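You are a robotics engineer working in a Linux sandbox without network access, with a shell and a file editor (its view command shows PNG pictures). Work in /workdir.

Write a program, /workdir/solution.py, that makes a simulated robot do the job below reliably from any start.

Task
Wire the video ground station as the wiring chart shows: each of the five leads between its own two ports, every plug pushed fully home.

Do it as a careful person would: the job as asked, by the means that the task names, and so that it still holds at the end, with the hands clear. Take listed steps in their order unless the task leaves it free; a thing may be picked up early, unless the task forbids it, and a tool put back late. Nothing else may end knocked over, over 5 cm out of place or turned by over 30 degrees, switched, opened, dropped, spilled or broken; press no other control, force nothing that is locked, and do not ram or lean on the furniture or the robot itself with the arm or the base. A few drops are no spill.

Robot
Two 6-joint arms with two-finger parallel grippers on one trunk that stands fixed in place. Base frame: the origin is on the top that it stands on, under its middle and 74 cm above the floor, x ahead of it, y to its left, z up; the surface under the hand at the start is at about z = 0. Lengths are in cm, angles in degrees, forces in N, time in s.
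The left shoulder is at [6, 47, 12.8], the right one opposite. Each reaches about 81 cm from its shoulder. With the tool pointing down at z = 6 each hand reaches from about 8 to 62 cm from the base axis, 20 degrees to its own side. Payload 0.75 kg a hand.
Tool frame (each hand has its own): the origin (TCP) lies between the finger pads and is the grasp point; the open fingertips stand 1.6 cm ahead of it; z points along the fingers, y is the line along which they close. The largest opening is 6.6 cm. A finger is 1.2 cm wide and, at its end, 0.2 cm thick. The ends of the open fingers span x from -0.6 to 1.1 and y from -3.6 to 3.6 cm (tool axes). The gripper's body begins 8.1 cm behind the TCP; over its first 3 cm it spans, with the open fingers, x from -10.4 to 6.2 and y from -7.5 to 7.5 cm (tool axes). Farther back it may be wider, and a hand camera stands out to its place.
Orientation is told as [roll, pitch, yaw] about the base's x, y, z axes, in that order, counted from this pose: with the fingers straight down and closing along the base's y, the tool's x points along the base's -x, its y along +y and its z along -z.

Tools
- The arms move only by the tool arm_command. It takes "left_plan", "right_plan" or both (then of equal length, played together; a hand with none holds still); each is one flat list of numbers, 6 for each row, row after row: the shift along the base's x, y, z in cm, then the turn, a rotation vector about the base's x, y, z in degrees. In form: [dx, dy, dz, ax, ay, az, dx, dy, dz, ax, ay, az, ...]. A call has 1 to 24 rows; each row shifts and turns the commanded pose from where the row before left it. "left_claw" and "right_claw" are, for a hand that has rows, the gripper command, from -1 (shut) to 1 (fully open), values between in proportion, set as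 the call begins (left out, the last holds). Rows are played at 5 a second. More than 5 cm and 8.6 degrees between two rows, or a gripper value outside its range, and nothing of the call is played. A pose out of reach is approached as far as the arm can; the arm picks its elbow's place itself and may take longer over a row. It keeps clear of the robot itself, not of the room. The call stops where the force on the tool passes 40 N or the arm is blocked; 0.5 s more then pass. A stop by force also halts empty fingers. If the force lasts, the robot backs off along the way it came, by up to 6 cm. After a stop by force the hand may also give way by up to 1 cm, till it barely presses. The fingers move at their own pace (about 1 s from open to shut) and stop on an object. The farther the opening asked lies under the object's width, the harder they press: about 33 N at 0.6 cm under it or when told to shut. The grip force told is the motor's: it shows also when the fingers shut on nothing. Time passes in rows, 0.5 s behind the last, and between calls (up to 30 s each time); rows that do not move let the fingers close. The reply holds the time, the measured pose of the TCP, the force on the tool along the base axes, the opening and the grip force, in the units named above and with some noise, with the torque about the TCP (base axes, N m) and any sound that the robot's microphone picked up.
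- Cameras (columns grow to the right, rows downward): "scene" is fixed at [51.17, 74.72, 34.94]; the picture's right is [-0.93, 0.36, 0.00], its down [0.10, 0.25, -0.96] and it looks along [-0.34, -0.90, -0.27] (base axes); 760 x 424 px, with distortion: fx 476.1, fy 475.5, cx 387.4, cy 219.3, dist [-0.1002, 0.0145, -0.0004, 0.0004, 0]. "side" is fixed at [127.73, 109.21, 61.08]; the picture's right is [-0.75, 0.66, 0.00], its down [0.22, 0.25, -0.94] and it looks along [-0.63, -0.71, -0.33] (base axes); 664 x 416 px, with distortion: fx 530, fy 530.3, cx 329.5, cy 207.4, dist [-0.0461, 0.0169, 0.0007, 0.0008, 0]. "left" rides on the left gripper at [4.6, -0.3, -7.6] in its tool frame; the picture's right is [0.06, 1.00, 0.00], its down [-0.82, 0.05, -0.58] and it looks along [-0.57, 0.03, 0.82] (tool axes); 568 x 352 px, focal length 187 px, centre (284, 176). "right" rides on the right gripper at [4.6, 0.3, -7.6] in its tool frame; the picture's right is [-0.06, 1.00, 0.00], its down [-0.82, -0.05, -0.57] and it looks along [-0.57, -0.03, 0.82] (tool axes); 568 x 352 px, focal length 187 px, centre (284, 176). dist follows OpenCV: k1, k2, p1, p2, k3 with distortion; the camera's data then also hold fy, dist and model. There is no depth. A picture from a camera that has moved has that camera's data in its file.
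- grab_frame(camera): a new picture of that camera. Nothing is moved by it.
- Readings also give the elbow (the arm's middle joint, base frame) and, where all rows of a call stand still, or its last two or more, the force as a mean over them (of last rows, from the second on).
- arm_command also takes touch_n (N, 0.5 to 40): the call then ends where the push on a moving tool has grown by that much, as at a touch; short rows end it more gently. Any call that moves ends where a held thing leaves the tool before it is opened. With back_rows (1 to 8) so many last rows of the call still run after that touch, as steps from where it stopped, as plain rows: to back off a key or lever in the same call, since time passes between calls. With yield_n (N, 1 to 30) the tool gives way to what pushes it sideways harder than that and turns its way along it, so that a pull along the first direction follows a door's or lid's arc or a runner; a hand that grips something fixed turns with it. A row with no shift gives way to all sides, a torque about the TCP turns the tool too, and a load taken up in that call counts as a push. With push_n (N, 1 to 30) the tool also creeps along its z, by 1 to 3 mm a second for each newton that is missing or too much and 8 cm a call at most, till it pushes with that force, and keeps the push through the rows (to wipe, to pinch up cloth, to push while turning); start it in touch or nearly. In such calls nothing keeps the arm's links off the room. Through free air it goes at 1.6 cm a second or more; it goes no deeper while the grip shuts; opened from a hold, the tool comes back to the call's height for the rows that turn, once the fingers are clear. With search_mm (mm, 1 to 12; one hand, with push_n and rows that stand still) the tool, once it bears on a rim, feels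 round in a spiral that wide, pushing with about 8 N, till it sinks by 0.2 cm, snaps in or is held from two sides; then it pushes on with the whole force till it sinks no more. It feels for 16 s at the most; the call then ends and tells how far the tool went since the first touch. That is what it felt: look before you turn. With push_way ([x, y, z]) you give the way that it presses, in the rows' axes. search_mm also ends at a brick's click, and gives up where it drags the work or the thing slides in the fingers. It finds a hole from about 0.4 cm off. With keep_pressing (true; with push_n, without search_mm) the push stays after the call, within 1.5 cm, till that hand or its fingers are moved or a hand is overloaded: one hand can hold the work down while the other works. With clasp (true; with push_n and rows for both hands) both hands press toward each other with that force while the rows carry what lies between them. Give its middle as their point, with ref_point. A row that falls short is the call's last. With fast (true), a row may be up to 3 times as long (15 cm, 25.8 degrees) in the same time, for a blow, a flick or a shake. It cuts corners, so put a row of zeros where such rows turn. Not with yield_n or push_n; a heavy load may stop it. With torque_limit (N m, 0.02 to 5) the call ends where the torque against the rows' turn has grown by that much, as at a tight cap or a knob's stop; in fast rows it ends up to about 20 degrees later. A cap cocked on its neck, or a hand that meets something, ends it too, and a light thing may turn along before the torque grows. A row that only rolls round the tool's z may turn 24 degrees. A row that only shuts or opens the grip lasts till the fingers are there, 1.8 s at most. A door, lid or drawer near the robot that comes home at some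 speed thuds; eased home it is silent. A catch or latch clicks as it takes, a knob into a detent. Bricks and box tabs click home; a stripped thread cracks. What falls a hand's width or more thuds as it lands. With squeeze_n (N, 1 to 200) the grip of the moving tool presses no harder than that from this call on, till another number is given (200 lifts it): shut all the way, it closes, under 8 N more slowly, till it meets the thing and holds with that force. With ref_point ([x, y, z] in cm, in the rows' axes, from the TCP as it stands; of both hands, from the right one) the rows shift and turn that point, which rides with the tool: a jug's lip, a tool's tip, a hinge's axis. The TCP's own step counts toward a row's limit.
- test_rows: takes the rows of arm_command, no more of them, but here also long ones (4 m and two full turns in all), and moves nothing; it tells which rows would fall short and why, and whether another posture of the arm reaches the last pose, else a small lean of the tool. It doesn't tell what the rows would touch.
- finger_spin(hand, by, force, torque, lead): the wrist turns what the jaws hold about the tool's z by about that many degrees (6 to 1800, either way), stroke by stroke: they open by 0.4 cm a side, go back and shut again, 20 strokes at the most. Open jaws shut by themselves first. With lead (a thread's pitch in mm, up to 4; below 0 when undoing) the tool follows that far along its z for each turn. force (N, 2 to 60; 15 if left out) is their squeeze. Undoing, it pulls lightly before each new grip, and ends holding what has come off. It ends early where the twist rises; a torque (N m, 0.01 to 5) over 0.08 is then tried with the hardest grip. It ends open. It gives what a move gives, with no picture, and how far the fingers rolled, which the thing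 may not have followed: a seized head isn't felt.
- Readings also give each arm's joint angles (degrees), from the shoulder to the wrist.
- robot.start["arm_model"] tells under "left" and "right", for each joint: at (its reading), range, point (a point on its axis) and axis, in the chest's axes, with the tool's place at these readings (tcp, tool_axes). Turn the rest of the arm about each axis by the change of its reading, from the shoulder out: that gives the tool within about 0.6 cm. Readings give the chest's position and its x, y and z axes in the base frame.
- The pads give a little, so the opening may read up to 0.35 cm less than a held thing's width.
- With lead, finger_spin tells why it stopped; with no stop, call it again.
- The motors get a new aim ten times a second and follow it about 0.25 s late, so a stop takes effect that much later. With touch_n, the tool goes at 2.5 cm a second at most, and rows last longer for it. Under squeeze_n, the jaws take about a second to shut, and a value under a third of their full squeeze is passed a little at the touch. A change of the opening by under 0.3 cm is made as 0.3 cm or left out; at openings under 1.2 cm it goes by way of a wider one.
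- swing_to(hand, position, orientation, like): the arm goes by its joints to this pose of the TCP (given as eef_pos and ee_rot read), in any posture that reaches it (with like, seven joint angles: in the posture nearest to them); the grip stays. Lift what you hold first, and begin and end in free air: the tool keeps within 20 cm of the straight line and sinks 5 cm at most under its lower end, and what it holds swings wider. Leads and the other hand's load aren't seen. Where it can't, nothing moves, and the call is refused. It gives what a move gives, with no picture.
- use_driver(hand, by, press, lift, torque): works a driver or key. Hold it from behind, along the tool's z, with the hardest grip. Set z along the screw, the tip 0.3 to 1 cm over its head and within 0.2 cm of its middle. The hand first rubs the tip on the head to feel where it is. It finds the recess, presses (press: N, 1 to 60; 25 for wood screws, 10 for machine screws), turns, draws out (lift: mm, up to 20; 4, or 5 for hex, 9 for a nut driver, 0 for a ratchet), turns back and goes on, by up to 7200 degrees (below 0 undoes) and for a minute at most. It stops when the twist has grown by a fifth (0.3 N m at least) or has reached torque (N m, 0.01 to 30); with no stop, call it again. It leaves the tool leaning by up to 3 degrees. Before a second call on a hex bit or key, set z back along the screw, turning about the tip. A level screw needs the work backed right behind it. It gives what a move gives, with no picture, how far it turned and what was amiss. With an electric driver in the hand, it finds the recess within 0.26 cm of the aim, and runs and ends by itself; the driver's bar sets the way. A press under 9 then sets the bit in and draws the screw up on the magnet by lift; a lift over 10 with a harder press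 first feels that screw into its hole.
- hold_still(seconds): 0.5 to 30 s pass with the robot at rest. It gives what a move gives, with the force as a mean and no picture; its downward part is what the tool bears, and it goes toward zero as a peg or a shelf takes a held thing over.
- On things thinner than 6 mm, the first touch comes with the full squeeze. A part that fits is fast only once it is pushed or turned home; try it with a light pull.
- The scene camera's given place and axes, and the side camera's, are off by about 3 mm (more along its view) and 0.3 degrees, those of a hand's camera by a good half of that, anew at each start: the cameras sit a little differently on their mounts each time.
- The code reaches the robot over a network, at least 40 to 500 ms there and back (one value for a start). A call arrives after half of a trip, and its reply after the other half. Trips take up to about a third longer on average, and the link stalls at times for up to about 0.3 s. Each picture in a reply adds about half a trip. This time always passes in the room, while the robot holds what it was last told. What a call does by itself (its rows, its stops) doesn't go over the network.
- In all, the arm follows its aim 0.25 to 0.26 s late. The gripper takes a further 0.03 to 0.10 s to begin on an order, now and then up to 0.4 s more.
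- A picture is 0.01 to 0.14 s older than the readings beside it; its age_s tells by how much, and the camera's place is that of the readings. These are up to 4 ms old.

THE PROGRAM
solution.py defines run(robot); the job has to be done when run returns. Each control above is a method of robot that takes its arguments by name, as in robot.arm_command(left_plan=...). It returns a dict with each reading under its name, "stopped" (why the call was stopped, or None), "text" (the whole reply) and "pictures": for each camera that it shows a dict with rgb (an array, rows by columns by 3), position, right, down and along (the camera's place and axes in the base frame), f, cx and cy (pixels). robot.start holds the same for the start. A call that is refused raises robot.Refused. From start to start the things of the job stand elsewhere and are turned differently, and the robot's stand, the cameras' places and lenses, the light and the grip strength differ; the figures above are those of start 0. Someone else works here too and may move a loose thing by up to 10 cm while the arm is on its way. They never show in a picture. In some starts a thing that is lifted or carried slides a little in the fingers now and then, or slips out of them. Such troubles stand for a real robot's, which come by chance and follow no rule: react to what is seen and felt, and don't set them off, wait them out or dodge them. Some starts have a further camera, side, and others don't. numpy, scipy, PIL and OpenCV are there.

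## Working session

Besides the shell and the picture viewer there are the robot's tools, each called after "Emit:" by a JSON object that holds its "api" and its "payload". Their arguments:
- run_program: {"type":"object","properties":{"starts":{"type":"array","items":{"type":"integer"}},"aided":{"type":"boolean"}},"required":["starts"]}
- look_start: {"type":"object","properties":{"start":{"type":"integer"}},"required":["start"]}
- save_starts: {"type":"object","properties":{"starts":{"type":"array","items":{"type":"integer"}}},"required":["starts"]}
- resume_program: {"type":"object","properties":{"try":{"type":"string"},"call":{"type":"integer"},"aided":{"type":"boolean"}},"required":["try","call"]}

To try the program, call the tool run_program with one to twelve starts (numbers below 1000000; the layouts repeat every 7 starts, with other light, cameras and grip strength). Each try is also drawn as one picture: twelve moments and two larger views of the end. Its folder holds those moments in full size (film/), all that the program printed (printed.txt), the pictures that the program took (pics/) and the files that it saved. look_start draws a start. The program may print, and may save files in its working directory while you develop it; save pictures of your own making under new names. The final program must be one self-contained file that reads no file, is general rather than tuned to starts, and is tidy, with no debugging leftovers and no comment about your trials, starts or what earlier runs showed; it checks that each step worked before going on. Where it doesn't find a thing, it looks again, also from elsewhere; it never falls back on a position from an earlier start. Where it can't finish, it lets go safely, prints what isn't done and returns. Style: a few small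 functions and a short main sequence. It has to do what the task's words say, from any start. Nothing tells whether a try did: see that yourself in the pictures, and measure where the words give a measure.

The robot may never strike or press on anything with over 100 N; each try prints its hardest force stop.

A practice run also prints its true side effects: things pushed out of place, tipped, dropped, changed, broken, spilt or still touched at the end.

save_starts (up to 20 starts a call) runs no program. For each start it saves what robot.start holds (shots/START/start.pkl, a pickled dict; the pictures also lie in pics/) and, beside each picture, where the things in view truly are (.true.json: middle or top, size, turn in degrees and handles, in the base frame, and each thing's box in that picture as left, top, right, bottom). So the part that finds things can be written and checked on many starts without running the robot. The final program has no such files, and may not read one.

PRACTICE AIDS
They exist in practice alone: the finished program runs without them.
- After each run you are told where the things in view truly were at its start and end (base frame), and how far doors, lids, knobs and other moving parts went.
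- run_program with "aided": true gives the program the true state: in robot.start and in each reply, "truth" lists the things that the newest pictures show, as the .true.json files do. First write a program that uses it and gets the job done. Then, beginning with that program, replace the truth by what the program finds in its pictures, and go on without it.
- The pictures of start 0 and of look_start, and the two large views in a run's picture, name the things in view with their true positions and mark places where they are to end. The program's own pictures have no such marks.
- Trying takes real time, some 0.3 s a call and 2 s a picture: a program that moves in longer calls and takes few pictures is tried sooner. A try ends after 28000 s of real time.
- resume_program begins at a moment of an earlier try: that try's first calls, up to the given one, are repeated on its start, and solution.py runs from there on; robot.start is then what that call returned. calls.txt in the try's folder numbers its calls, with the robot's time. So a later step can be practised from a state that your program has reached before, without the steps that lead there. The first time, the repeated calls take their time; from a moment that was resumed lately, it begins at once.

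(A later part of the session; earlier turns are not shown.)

View /workdir/v/scene0.png

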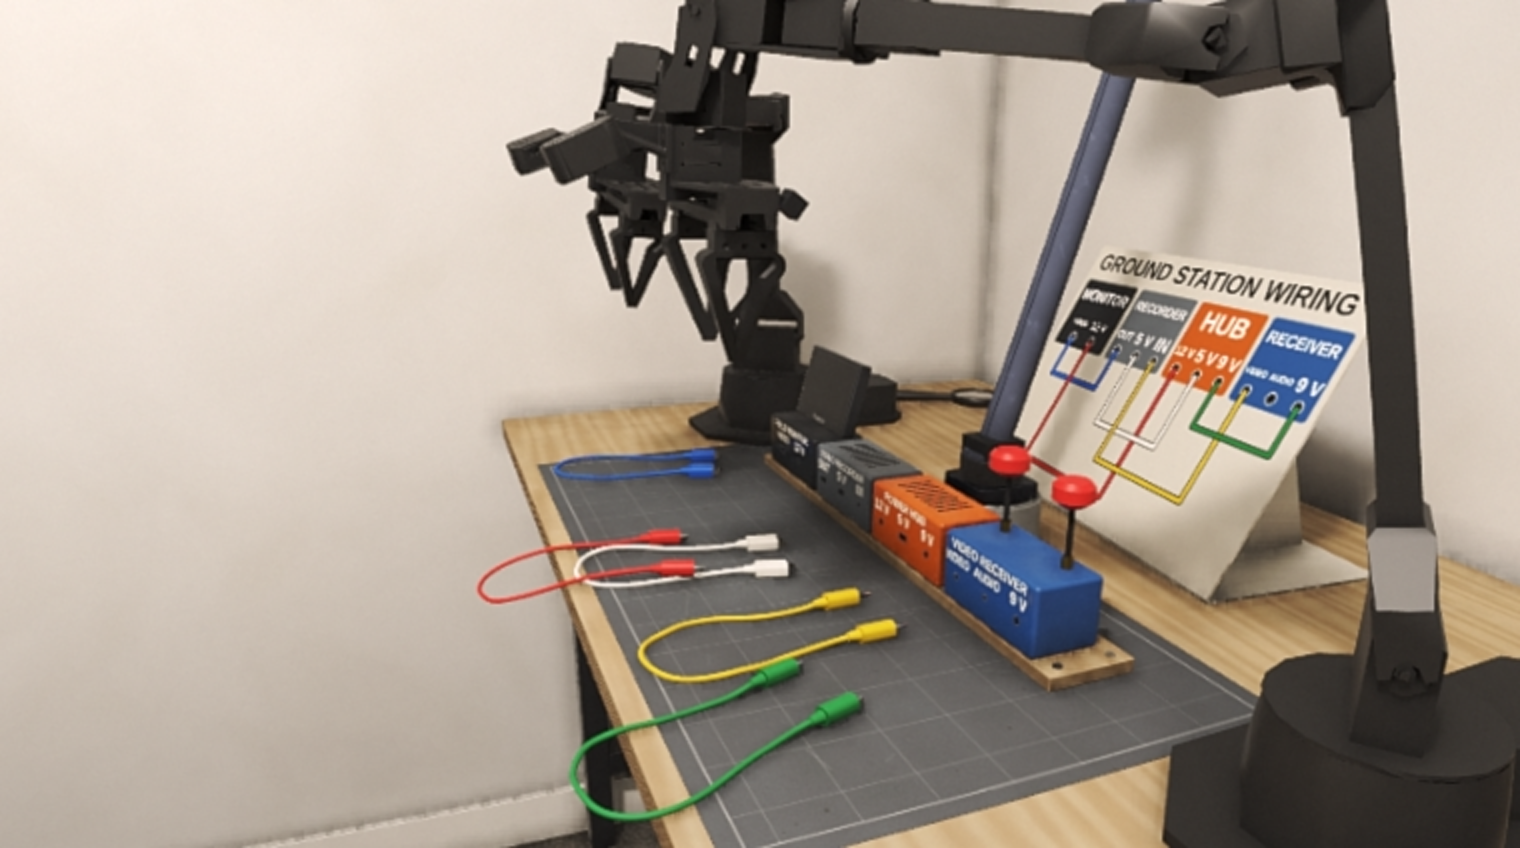

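View /workdir/v/scene1.png

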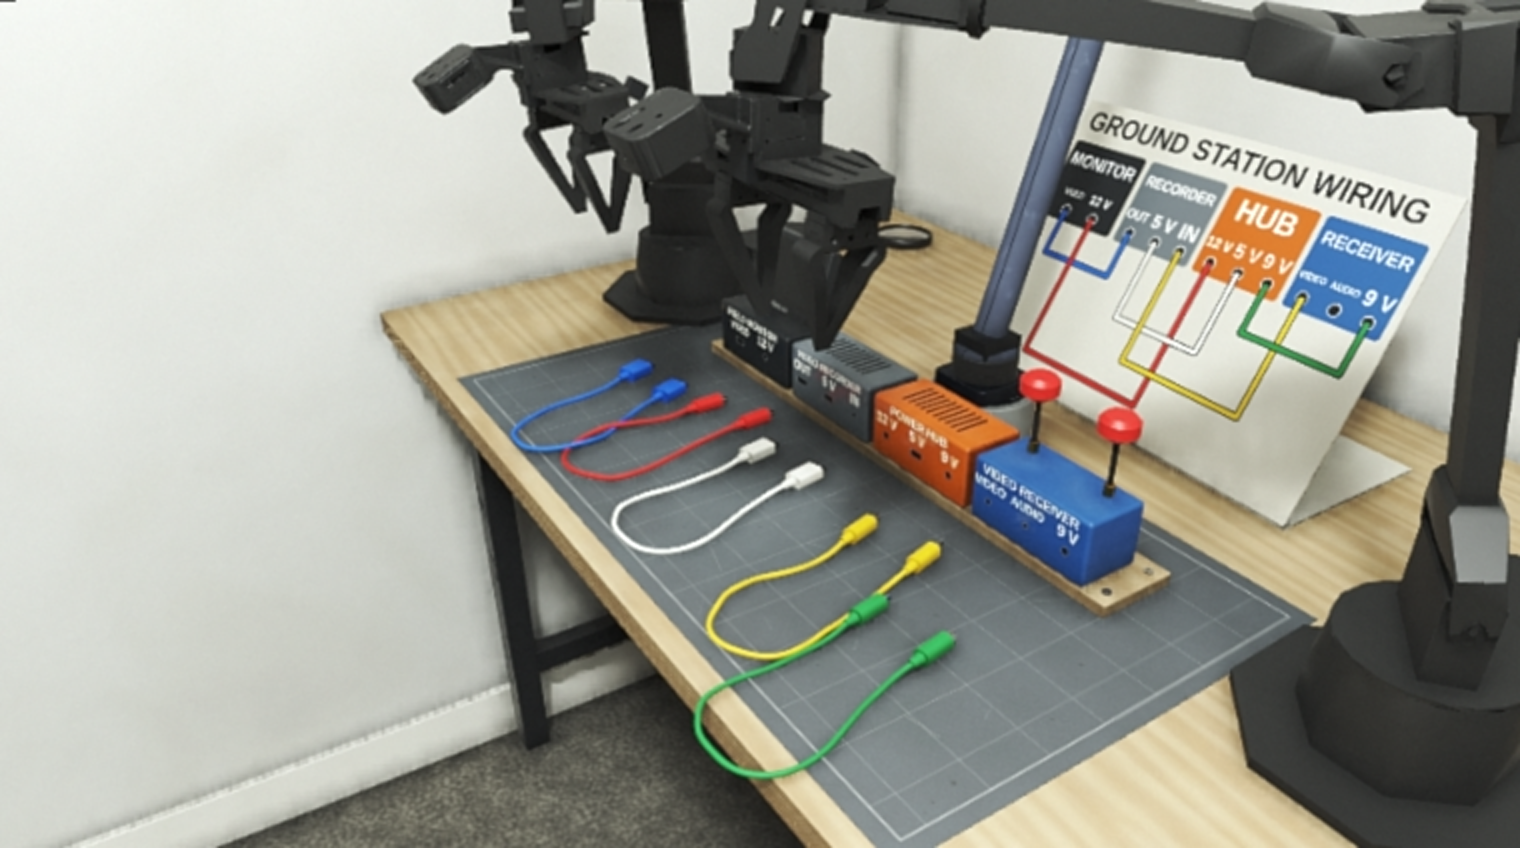

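View /workdir/v/scene2.png

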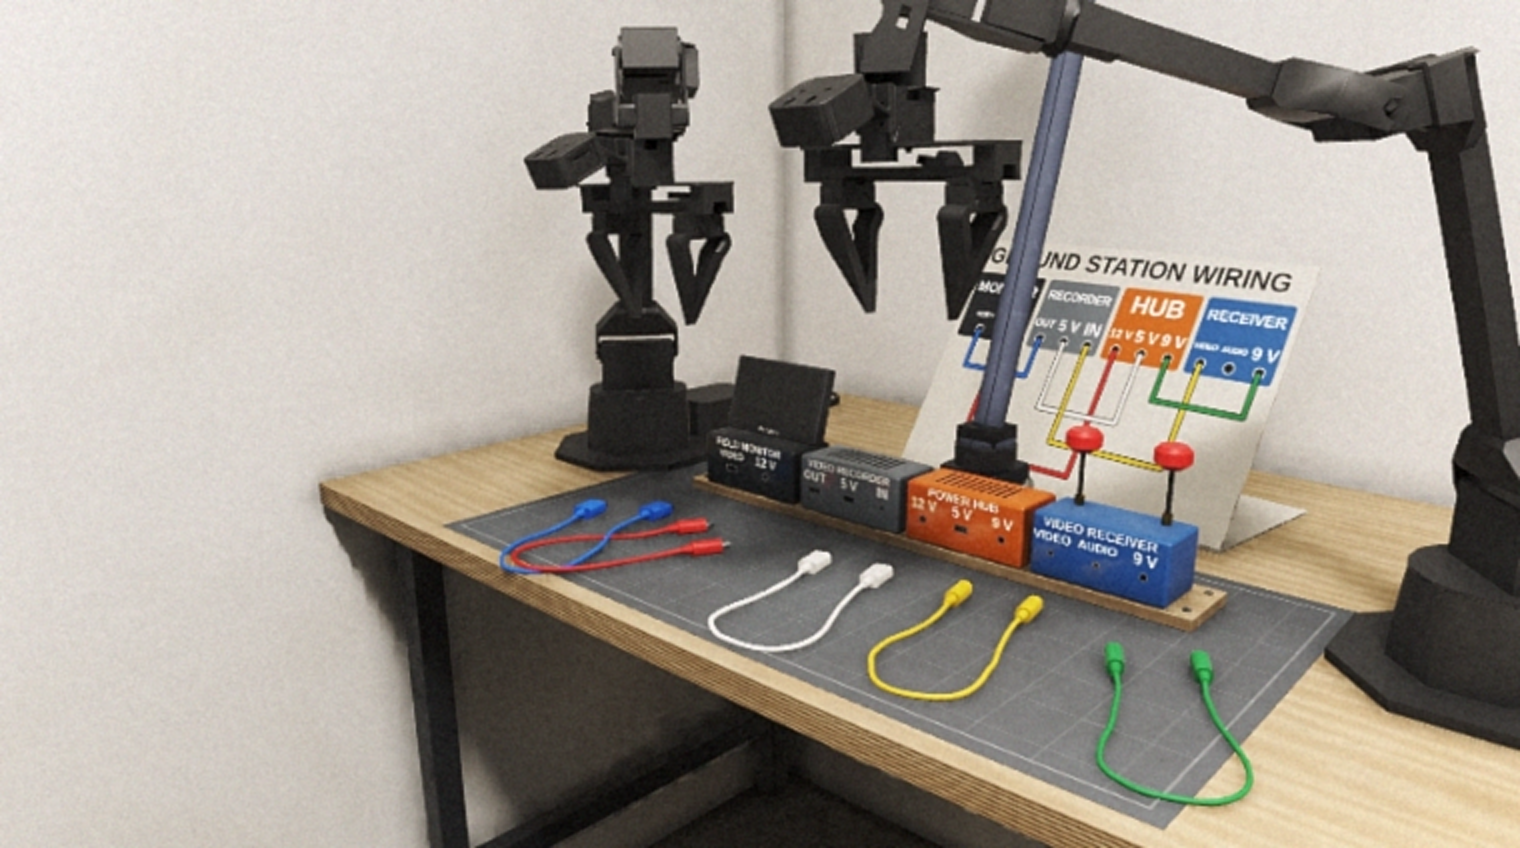

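View /workdir/v/scene3.png

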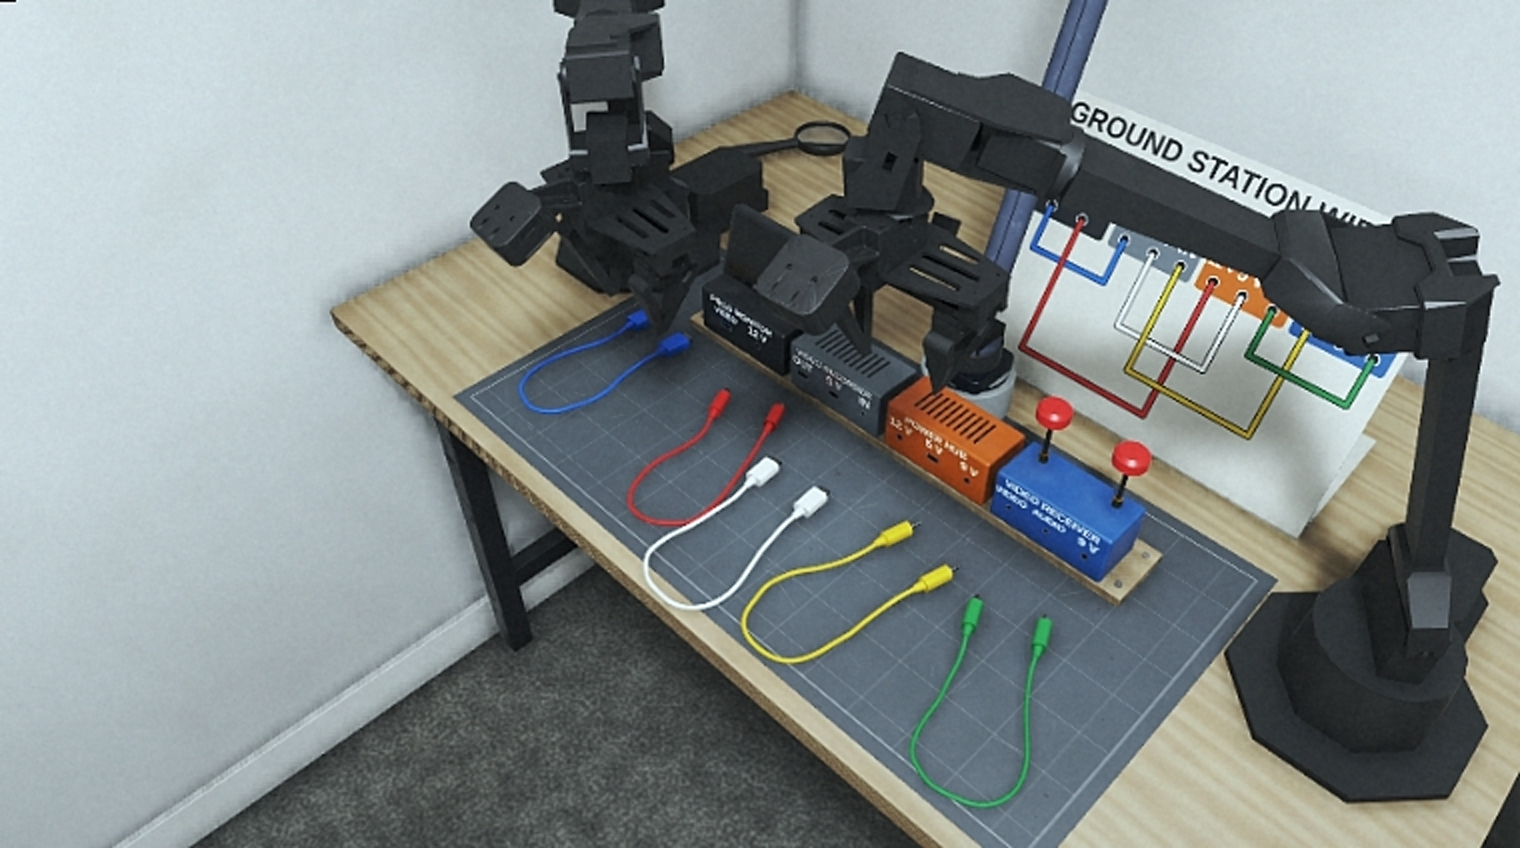

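View /workdir/v/scene4.png

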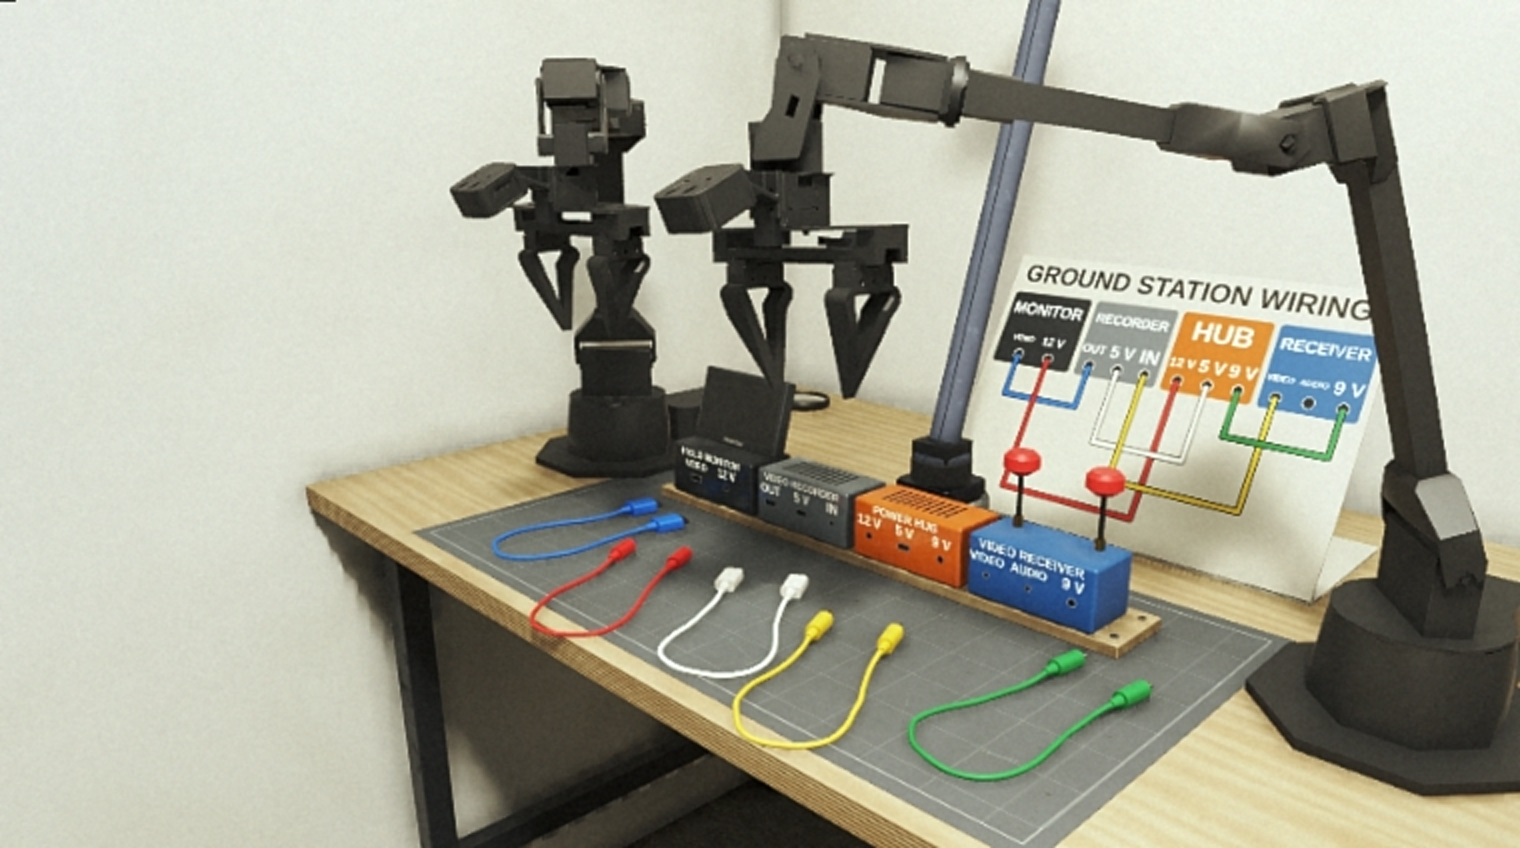

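View /workdir/v/scene5.png

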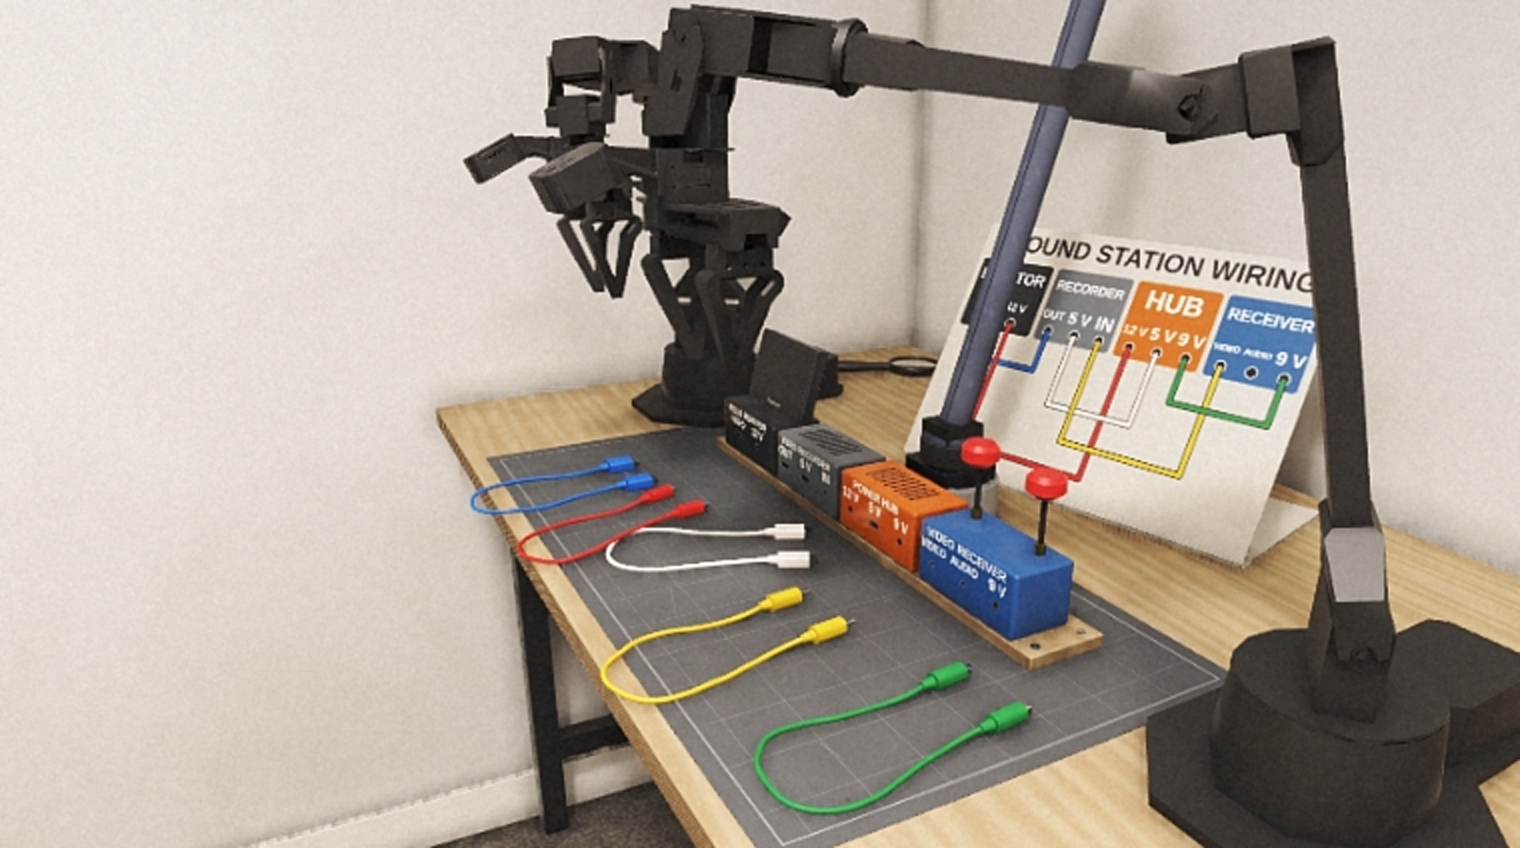

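View /workdir/v/scene6.png

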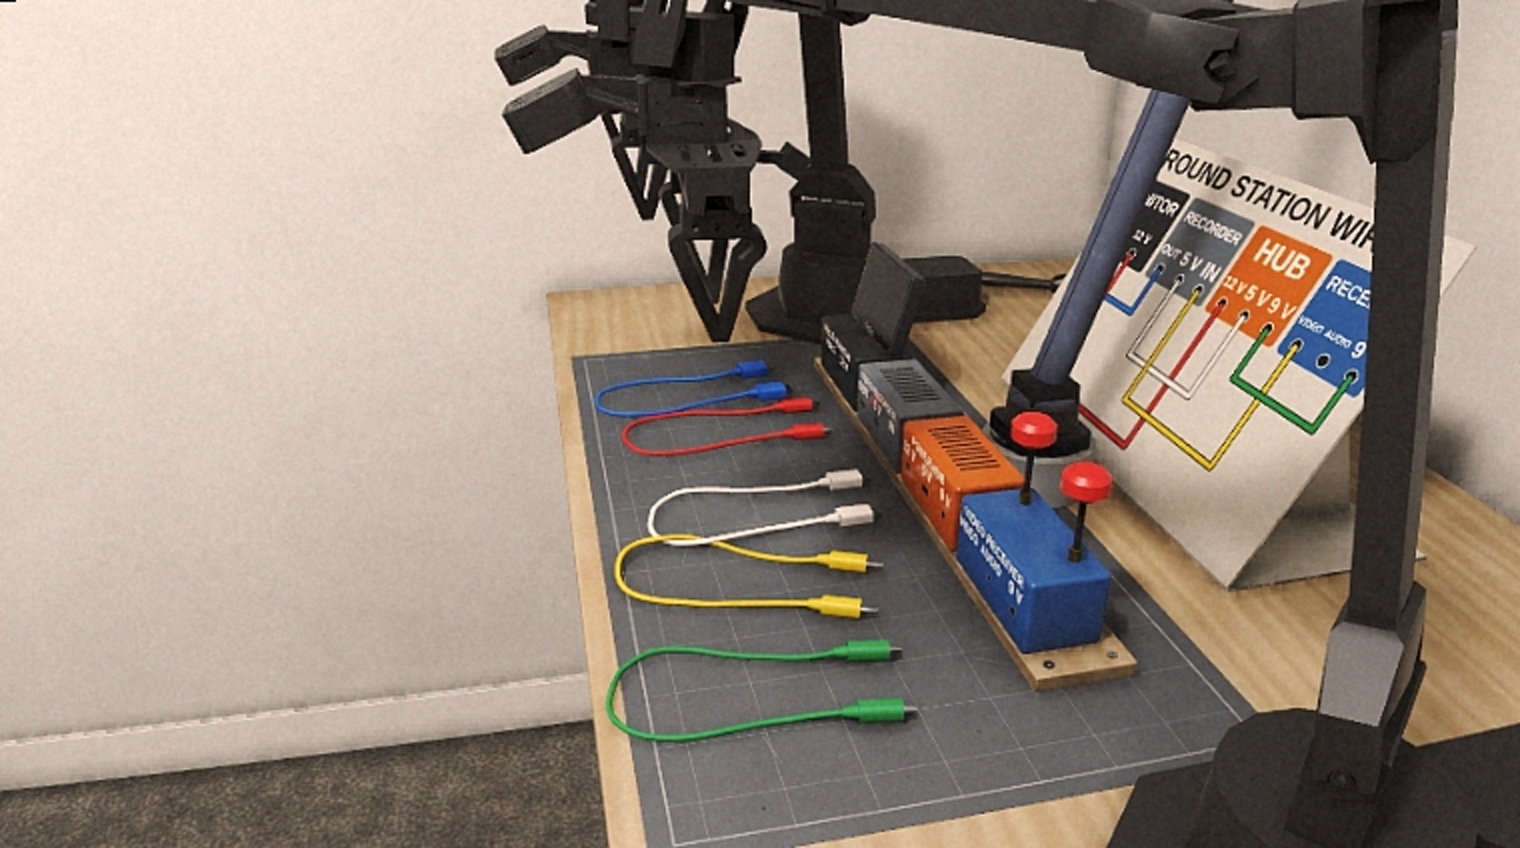

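```bash
cd /workdir; python3 -c "
import json,pickle
for s in range(14):
    d=json.load(open(f'shots/{s}/pics/000_scene.true.json'))
    st=pickle.load(open(f'shots/{s}/start.pkl','rb'))
    print(s, st['left_eef_pos'],st['right_eef_pos'],st['chest position'],st['arm_model']['left']['point'][0], list(st['pictures']), st['pictures']['scene']['position'], st['pictures']['left']['f'])
    if s<8:
      for t in d['things']:
        if 'plug' in t['name']: print('    ',t['name'],t['centre'],t['size'],t['yaw'],t['tilt'])
        elif 'lead' not in t['name']: print(t)
"
```

```text
0 [32.31, 14.19, 24.49] [31.26, -16.2, 24.54] [-0.01, -0.0, 12.8] [6.0, 47.0, -4.8] ['scene', 'right', 'left', 'side'] [51.17 74.72 34.94] 187.2
     blue plug [19.2, -34.2, 0.6] [2.1, 1.2, 4.7] 71.0 90
     blue plug [21.2, -28.3, 0.6] [2.1, 1.2, 4.7] 71.0 90
     red plug [30.6, -8.9, 0.7] [1.3, 1.3, 4.8] 85.0 87
     red plug [31.5, -0.6, 1.0] [1.3, 1.3, 4.8] 74.0 89
     white plug [22.2, -4.8, 0.5] [1.8, 1.1, 4.7] 78.0 90
     white plug [23.4, 1.2, 0.5] [1.8, 1.1, 4.7] 75.0 90
     yellow plug [20.1, 9.4, 0.6] [1.3, 1.3, 5.2] 92.0 90
     yellow plug [20.0, 15.6, 0.6] [1.3, 1.3, 5.2] 92.0 90
     green plug [29.5, 18.8, 0.6] [1.3, 1.3, 4.8] 109.0 90
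     green plug [27.5, 24.7, 0.6] [1.3, 1.3, 4.8] 109.0 90
1 [31.85, 15.21, 24.5] [33.31, -11.47, 24.47] [0.0, 0.0, 12.81] [6.0, 47.0, -4.8] ['scene', 'right', 'left', 'side'] [66.07 66.74 49.31] 187.2
     blue plug [22.5, -29.2, 0.6] [2.1, 1.2, 4.7] 109.0 90
     blue plug [21.8, -22.9, 0.6] [2.1, 1.2, 4.7] 111.0 90
     red plug [19.9, -18.0, 0.7] [1.3, 1.3, 4.8] 90.0 90
     red plug [17.7, -12.7, 0.6] [1.3, 1.3, 4.8] 94.0 90
     white plug [20.8, -7.3, 0.5] [1.8, 1.1, 4.7] 100.0 90
     white plug [19.7, -1.2, 0.5] [1.8, 1.1, 4.7] 100.0 90
     yellow plug [20.5, 8.5, 0.6] [1.3, 1.3, 5.2] 106.0 90
     yellow plug [18.8, 14.4, 0.6] [1.3, 1.3, 5.2] 106.0 90
     green plug [26.6, 17.4, 0.6] [1.3, 1.3, 4.8] 100.0 90
     green plug [25.5, 23.5, 0.6] [1.3, 1.3, 4.8] 100.0 90
2 [32.74, 13.2, 27.52] [32.99, -12.4, 24.45] [-0.0, 0.01, 12.8] [6.0, 47.0, -4.8] ['scene', 'right', 'left', 'side'] [91.05 54.96 35.67] 187.2
     blue plug [26.4, -31.1, 0.6] [2.1, 1.2, 4.7] 107.0 90
     blue plug [22.1, -25.6, 0.6] [2.1, 1.2, 4.7] 99.0 88
     red plug [22.9, -19.3, 0.6] [1.3, 1.3, 4.8] 61.0 90
     red plug [26.0, -13.9, 0.6] [1.3, 1.3, 4.8] 60.0 90
     white plug [21.7, -4.1, 0.5] [1.8, 1.1, 4.7] 101.0 90
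     white plug [20.5, 2.0, 0.5] [1.8, 1.1, 4.7] 101.0 90
     yellow plug [19.1, 9.7, 0.6] [1.3, 1.3, 5.2] 100.0 90
     yellow plug [18.0, 15.8, 0.6] [1.3, 1.3, 5.2] 100.0 90
     green plug [22.1, 25.2, 0.6] [1.3, 1.3, 4.8] 118.0 90
     green plug [19.1, 30.7, 0.6] [1.3, 1.3, 4.8] 118.0 90
3 [26.98, 10.24, 28.33] [33.31, -11.67, 24.45] [0.01, -0.0, 12.8] [6.0, 47.0, -4.8] ['scene', 'right', 'left', 'side'] [75.32 46.84 77.85] 187.2
     blue plug [16.2, -34.5, 0.6] [2.1, 1.2, 4.7] 86.0 90
     blue plug [16.6, -28.3, 0.6] [2.1, 1.2, 4.7] 86.0 90
     red plug [19.6, -17.4, 0.6] [1.3, 1.3, 4.8] 114.0 90
     red plug [17.1, -11.8, 0.6] [1.3, 1.3, 4.8] 114.0 90
     white plug [23.4, -7.1, 0.5] [1.8, 1.1, 4.7] 94.0 90
     white plug [23.0, -0.9, 0.5] [1.8, 1.1, 4.7] 94.0 90
     yellow plug [20.1, 7.8, 0.6] [1.3, 1.3, 5.2] 76.0 90
     yellow plug [21.6, 13.8, 0.6] [1.3, 1.3, 5.2] 76.0 90
     green plug [22.8, 18.6, 0.6] [1.3, 1.3, 4.8] 114.0 90
     green plug [20.2, 24.3, 0.6] [1.3, 1.3, 4.8] 114.0 90
4 [32.75, 13.01, 24.47] [31.67, -15.49, 24.51] [-0.0, -0.01, 12.79] [6.0, 47.0, -4.8] ['scene', 'right', 'left', 'side'] [84.91 62.84 39.71] 187.2
     blue plug [17.7, -27.3, 0.6] [2.1, 1.2, 4.7] 78.0 90
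     blue plug [18.9, -21.3, 0.6] [2.1, 1.2, 4.7] 78.0 90
     red plug [26.9, -18.3, 0.6] [1.3, 1.3, 4.8] 114.0 90
     red plug [24.3, -12.6, 0.6] [1.3, 1.3, 4.8] 114.0 90
     white plug [24.1, -5.6, 0.5] [1.8, 1.1, 4.7] 121.0 90
     white plug [21.0, -0.3, 0.5] [1.8, 1.1, 4.7] 121.0 90
     yellow plug [25.2, 6.9, 0.6] [1.3, 1.3, 5.2] 112.0 90
     yellow plug [22.9, 12.7, 0.6] [1.3, 1.3, 5.2] 112.0 90
     green plug [16.9, 25.3, 0.6] [1.3, 1.3, 4.8] 81.0 90
     green plug [17.8, 31.4, 0.6] [1.3, 1.3, 4.8] 81.0 90
5 [32.23, 14.33, 24.49] [31.58, -15.7, 24.49] [-0.02, 0.02, 12.8] [6.0, 47.0, -4.8] ['scene', 'right', 'left', 'side'] [58.81 75.58 40.7 ] 187.2
     blue plug [25.8, -28.2, 0.6] [2.1, 1.2, 4.7] 90.0 90
     blue plug [25.8, -22.0, 0.6] [2.1, 1.2, 4.7] 90.0 90
     red plug [25.0, -17.6, 0.6] [1.3, 1.3, 4.8] 108.0 90
     red plug [23.7, -12.0, 0.7] [1.3, 1.3, 4.8] 104.0 88
     white plug [17.0, -2.8, 0.5] [1.8, 1.1, 4.7] 63.0 90
     white plug [19.6, 2.9, 0.5] [1.8, 1.1, 4.7] 63.0 90
     yellow plug [23.8, 9.4, 0.6] [1.3, 1.3, 5.2] 96.0 90
     yellow plug [23.1, 15.6, 0.6] [1.3, 1.3, 5.2] 96.0 90
     green plug [19.0, 25.6, 0.6] [1.3, 1.3, 4.8] 94.0 90
     green plug [18.5, 31.8, 0.6] [1.3, 1.3, 4.8] 94.0 90
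6 [31.7, 15.53, 24.51] [31.91, -15.02, 24.49] [-0.01, -0.02, 12.8] [6.0, 47.0, -4.8] ['scene', 'right', 'left', 'side'] [41.2  77.63 45.81] 187.2
     blue plug [19.8, -29.7, 0.6] [2.1, 1.2, 4.7] 96.0 90
     blue plug [19.1, -23.5, 0.6] [2.1, 1.2, 4.7] 93.0 90
     red plug [17.2, -19.3, 0.6] [1.3, 1.3, 4.8] 87.0 90
     red plug [17.6, -13.1, 0.6] [1.3, 1.3, 4.8] 87.0 90
     white plug [16.9, -3.1, 0.5] [1.8, 1.1, 4.7] 91.0 90
     white plug [17.8, 3.2, 0.5] [1.8, 1.1, 4.7] 91.0 90
     yellow plug [20.1, 10.2, 0.6] [1.3, 1.3, 5.2] 66.0 90
     yellow plug [22.3, 15.9, 0.6] [1.3, 1.3, 5.2] 67.0 90
     green plug [22.2, 21.3, 0.6] [1.3, 1.3, 4.8] 80.0 90
     green plug [23.2, 27.4, 0.6] [1.3, 1.3, 4.8] 80.0 90
7 [32.05, 14.77, 24.49] [32.69, -13.14, 27.0] [0.01, -0.0, 12.8] [6.0, 47.0, -4.8] ['scene', 'right', 'left', 'side'] [74.68 48.7  61.44] 187.2
     blue plug [19.2, -34.2, 0.6] [2.1, 1.2, 4.7] 71.0 90
     blue plug [21.2, -28.3, 0.6] [2.1, 1.2, 4.7] 71.0 90
     red plug [30.6, -8.9, 0.7] [1.3, 1.3, 4.8] 85.0 87
     red plug [31.5, -0.6, 1.0] [1.3, 1.3, 4.8] 74.0 89
     white plug [22.2, -4.8, 0.5] [1.8, 1.1, 4.7] 78.0 90
     white plug [23.4, 1.2, 0.5] [1.8, 1.1, 4.7] 75.0 90
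     yellow plug [20.1, 9.4, 0.6] [1.3, 1.3, 5.2] 92.0 90
     yellow plug [20.0, 15.6, 0.6] [1.3, 1.3, 5.2] 92.0 90
     green plug [29.5, 18.8, 0.6] [1.3, 1.3, 4.8] 109.0 90
     green plug [27.5, 24.7, 0.6] [1.3, 1.3, 4.8] 109.0 90
8 [32.27, 14.25, 24.47] [32.11, -14.58, 24.56] [0.01, 0.01, 12.8] [6.0, 47.0, -4.8] ['scene', 'right', 'left', 'side'] [42.27 65.62 70.18] 187.2
9 [31.28, 16.41, 27.49] [30.74, -17.38, 26.6] [-0.01, 0.01, 12.8] [6.0, 47.0, -4.8] ['scene', 'right', 'left', 'side'] [76.42 55.92 63.99] 187.2
10 [33.12, 12.09, 24.47] [30.89, -17.16, 28.36] [-0.01, -0.01, 12.8] [6.0, 47.0, -4.8] ['scene', 'right', 'left', 'side'] [63.8  78.16 37.18] 187.2
11 [32.57, 13.53, 24.49] [33.15, -12.05, 26.87] [0.01, -0.03, 12.81] [6.0, 47.0, -4.8] ['scene', 'right', 'left', 'side'] [83.98 63.94 39.15] 187.2
12 [33.36, 11.36, 26.84] [31.31, -16.27, 24.51] [0.0, -0.01, 12.78] [6.0, 47.0, -4.8] ['scene', 'right', 'left', 'side'] [58.36 74.32 45.42] 187.2
13 [31.18, 16.53, 24.52] [32.78, -12.93, 24.44] [0.01, 0.0, 12.78] [6.0, 47.0, -4.8] ['scene', 'right', 'left', 'side'] [61.28 62.73 61.23] 187.2
```

```bash
cd /workdir; cat > solution.py <<'EOF'
import numpy as np, pickle, time
from scipy.spatial.transform import Rotation as Rot
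LOG=[]
def show(tag,r):
    print('==',tag); print(r['text']); print(list(r.get('pictures',{})), [k for k in r if k not in('text','pictures')])
    LOG.append((tag,r))
def run(robot):
    print([a for a in dir(robot) if not a.startswith('_')])
    show('start',robot.start)
    r=robot.arm_command(left_plan=[0,0,-1,0,0,0]*2); show('mv',r)
    r=robot.arm_command(left_plan=[0,0,0,0,0,0]*2); show('mv0',r)
    r=robot.arm_command(left_plan=[0,0,0,0,0,0]*2); show('mv0',r)
    r=robot.test_rows(left_plan=[0,0,0,0,0,90]*2); show('test+',r)
    r=robot.test_rows(left_plan=[0,0,0,0,0,-90]*2); show('test-',r)
    r=robot.test_rows(right_plan=[0,0,0,0,0,90]*2); show('test+',r)
    r=robot.test_rows(right_plan=[0,0,0,0,0,-90]*2); show('test-',r)
    r=robot.swing_to(hand='right',position=[30,-35,24],orientation=[0,0,180]); show('swing',r)
    r=robot.grab_frame(camera='right'); show('grab',r)
    for p,o in [([30,15,20],[0,0,180]),([22,18,10],[0,-30,180]),([16,18,5],[0,-30,180]),([16,5,5],[0,-30,180]),([16,-5,5],[0,-30,180])]:
        try:
            r=robot.swing_to(hand='left',position=p,orientation=o); show('swing',r)
            r=robot.grab_frame(camera='left'); show('grab',r)
            r=robot.grab_frame(camera='scene'); show('grab',r)
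        except robot.Refused as e: print('refused',e)
    pickle.dump(LOG,open('log.pkl','wb'))
EOF
```

```text
(no output)
```

Emit:
{"api": "run_program", "payload": {"starts": [1], "aided": true}}

```text
start 1: the program ran to its end; ended at 19 s after 24 calls; force stops 0; side effects: none; picture: runs/002_start1/film.png
truly, at the start (base frame, cm): blue lead middle [32.2, -22.7, 0.4]; blue plug middle [22.5, -29.2, 0.6], turned 109.0 degrees; blue plug middle [21.8, -22.9, 0.6], turned 111.0 degrees; red lead middle [29.5, -14.7, 0.3]; red plug middle [19.9, -18.0, 0.7], turned 90.0 degrees; red plug middle [17.7, -12.7, 0.6], turned 94.0 degrees; white lead middle [30.7, -2.3, 0.2]; white plug middle [20.8, -7.3, 0.5], turned 100.0 degrees; white plug middle [19.7, -1.2, 0.5], turned 100.0 degrees; yellow lead middle [30.4, 13.5, 0.3]; yellow plug middle [20.5, 8.5, 0.6], turned 106.0 degrees; yellow plug middle [18.8, 14.4, 0.6], turned 106.0 degrees; green lead middle [36.6, 22.4, 0.2]; green plug middle [26.6, 17.4, 0.6], turned 100.0 degrees; green plug middle [25.5, 23.5, 0.6], turned 100.0 degrees
truly, at the end (base frame, cm): blue lead middle [32.2, -22.7, 0.4]; blue plug middle [22.5, -29.2, 0.6], turned 109.0 degrees; blue plug middle [21.8, -22.9, 0.6], turned 111.0 degrees; red lead middle [29.5, -14.7, 0.3]; red plug middle [19.9, -18.0, 0.7], turned 90.0 degrees; red plug middle [17.7, -12.7, 0.6], turned 94.0 degrees; white lead middle [30.7, -2.3, 0.2]; white plug middle [20.8, -7.3, 0.5], turned 100.0 degrees; white plug middle [19.7, -1.2, 0.5], turned 100.0 degrees; yellow lead middle [30.4, 13.5, 0.3]; yellow plug middle [20.5, 8.5, 0.6], turned 106.0 degrees; yellow plug middle [18.8, 14.4, 0.6], turned 106.0 degrees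; green lead middle [36.6, 22.4, 0.2]; green plug middle [26.6, 17.4, 0.6], turned 100.0 degrees; green plug middle [25.5, 23.5, 0.6], turned 100.0 degrees; wiring chart middle [-19.6, 7.2, 13.3], turned 87.0 degrees
ight_torque', 'right_opening', 'right_grasp_force', 'right_joint angles', 'right_elbow', 'chest position', 'chest axes', 'truth']
== grab
taken
['left'] ['stopped', 'taken', 'truth']
== grab
taken
['scene'] ['stopped', 'taken', 'truth']
== swing
t: 16.5
left_eef_pos: [15.95, 5.53, 4.35]
left_ee_rot: [-1.2, -30.3, -179.5]
left_contact_force: [-3.3, 7.2, 0.6]
left_torque: [-0.09, -0.17, 0.04]
left_opening: 6.59
left_grasp_force: 0.0
left_joint angles: [64.4, 29.6, 0.0, 89.0, 27.2, 77.9, -125.2]
left_elbow: [14.62, 29.0, 35.89]
right_eef_pos: [30.0, -34.96, 23.49]
right_ee_rot: [0.6, -1.0, 180.0]
right_contact_force: [1.9, 1.2, 1.4]
right_torque: [-0.03, 0.09, -0.03]
right_opening: 6.59
right_grasp_force: 0.1
right_joint angles: [26.7, -16.4, 0.0, 106.1, -0.1, 91.5, -153.3]
right_elbow: [3.51, -48.19, 43.29]
chest position: [0.0, 0.0, 12.81]
chest axes: [[1.0, 0.0, 0.0], [0.0, 1.0, 0.0], [0.0, 0.0, 1.0]]
[] ['stopped', 't', 'left_eef_pos', 'left_ee_rot', 'left_contact_force', 'left_torque', 'left_opening', 'left_grasp_force', 'left_joint angles', 'left_elbow', 'right_eef_pos', 'right_ee_rot', 'right_contact_force', 'right_torque', 'right_opening', 'right_grasp_force', 'right_joint angles', 'right_elbow', 'chest position', 'chest axes', 'truth']
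== grab
taken
['left'] ['stopped', 'taken', 'truth']
== grab
taken
['scene'] ['stopped', 'taken', 'truth']
== swing
t: 18.6
left_eef_pos: [16.11, -4.59, 4.11]
left_ee_rot: [-1.4, -30.2, -179.3]
left_contact_force: [-4.2, 11.2, 0.2]
left_torque: [-0.12, -0.13, 0.08]
left_opening: 6.59
left_grasp_force: 0.0
left_joint angles: [68.8, 48.7, 0.0, 54.2, 27.5, 90.0, -114.1]
left_elbow: [15.6, 22.31, 28.09]
right_eef_pos: [30.0, -34.97, 23.5]
right_ee_rot: [0.6, -1.0, 180.0]
right_contact_force: [1.7, 2.0, 0.8]
right_torque: [-0.05, 0.03, 0.01]
right_opening: 6.59
right_grasp_force: 0.1
right_joint angles: [26.7, -16.4, 0.0, 106.1, -0.1, 91.5, -153.3]
right_elbow: [3.49, -48.28, 43.3]
chest position: [0.0, 0.0, 12.81]
chest axes: [[1.0, 0.0, 0.0], [0.0, 1.0, 0.0], [0.0, 0.0, 1.0]]
[] ['stopped', 't', 'left_eef_pos', 'left_ee_rot', 'left_contact_force', 'left_torque', 'left_opening', 'left_grasp_force', 'left_joint angles', 'left_elbow', 'right_eef_pos', 'right_ee_rot', 'right_contact_force', 'right_torque', 'right_opening', 'right_grasp_force', 'right_joint angles', 'right_elbow', 'chest position', 'chest axes', 'truth']
== grab
taken
['left'] ['stopped', 'taken', 'truth']
== grab
taken
['scene'] ['stopped', 'taken', 'truth']
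```

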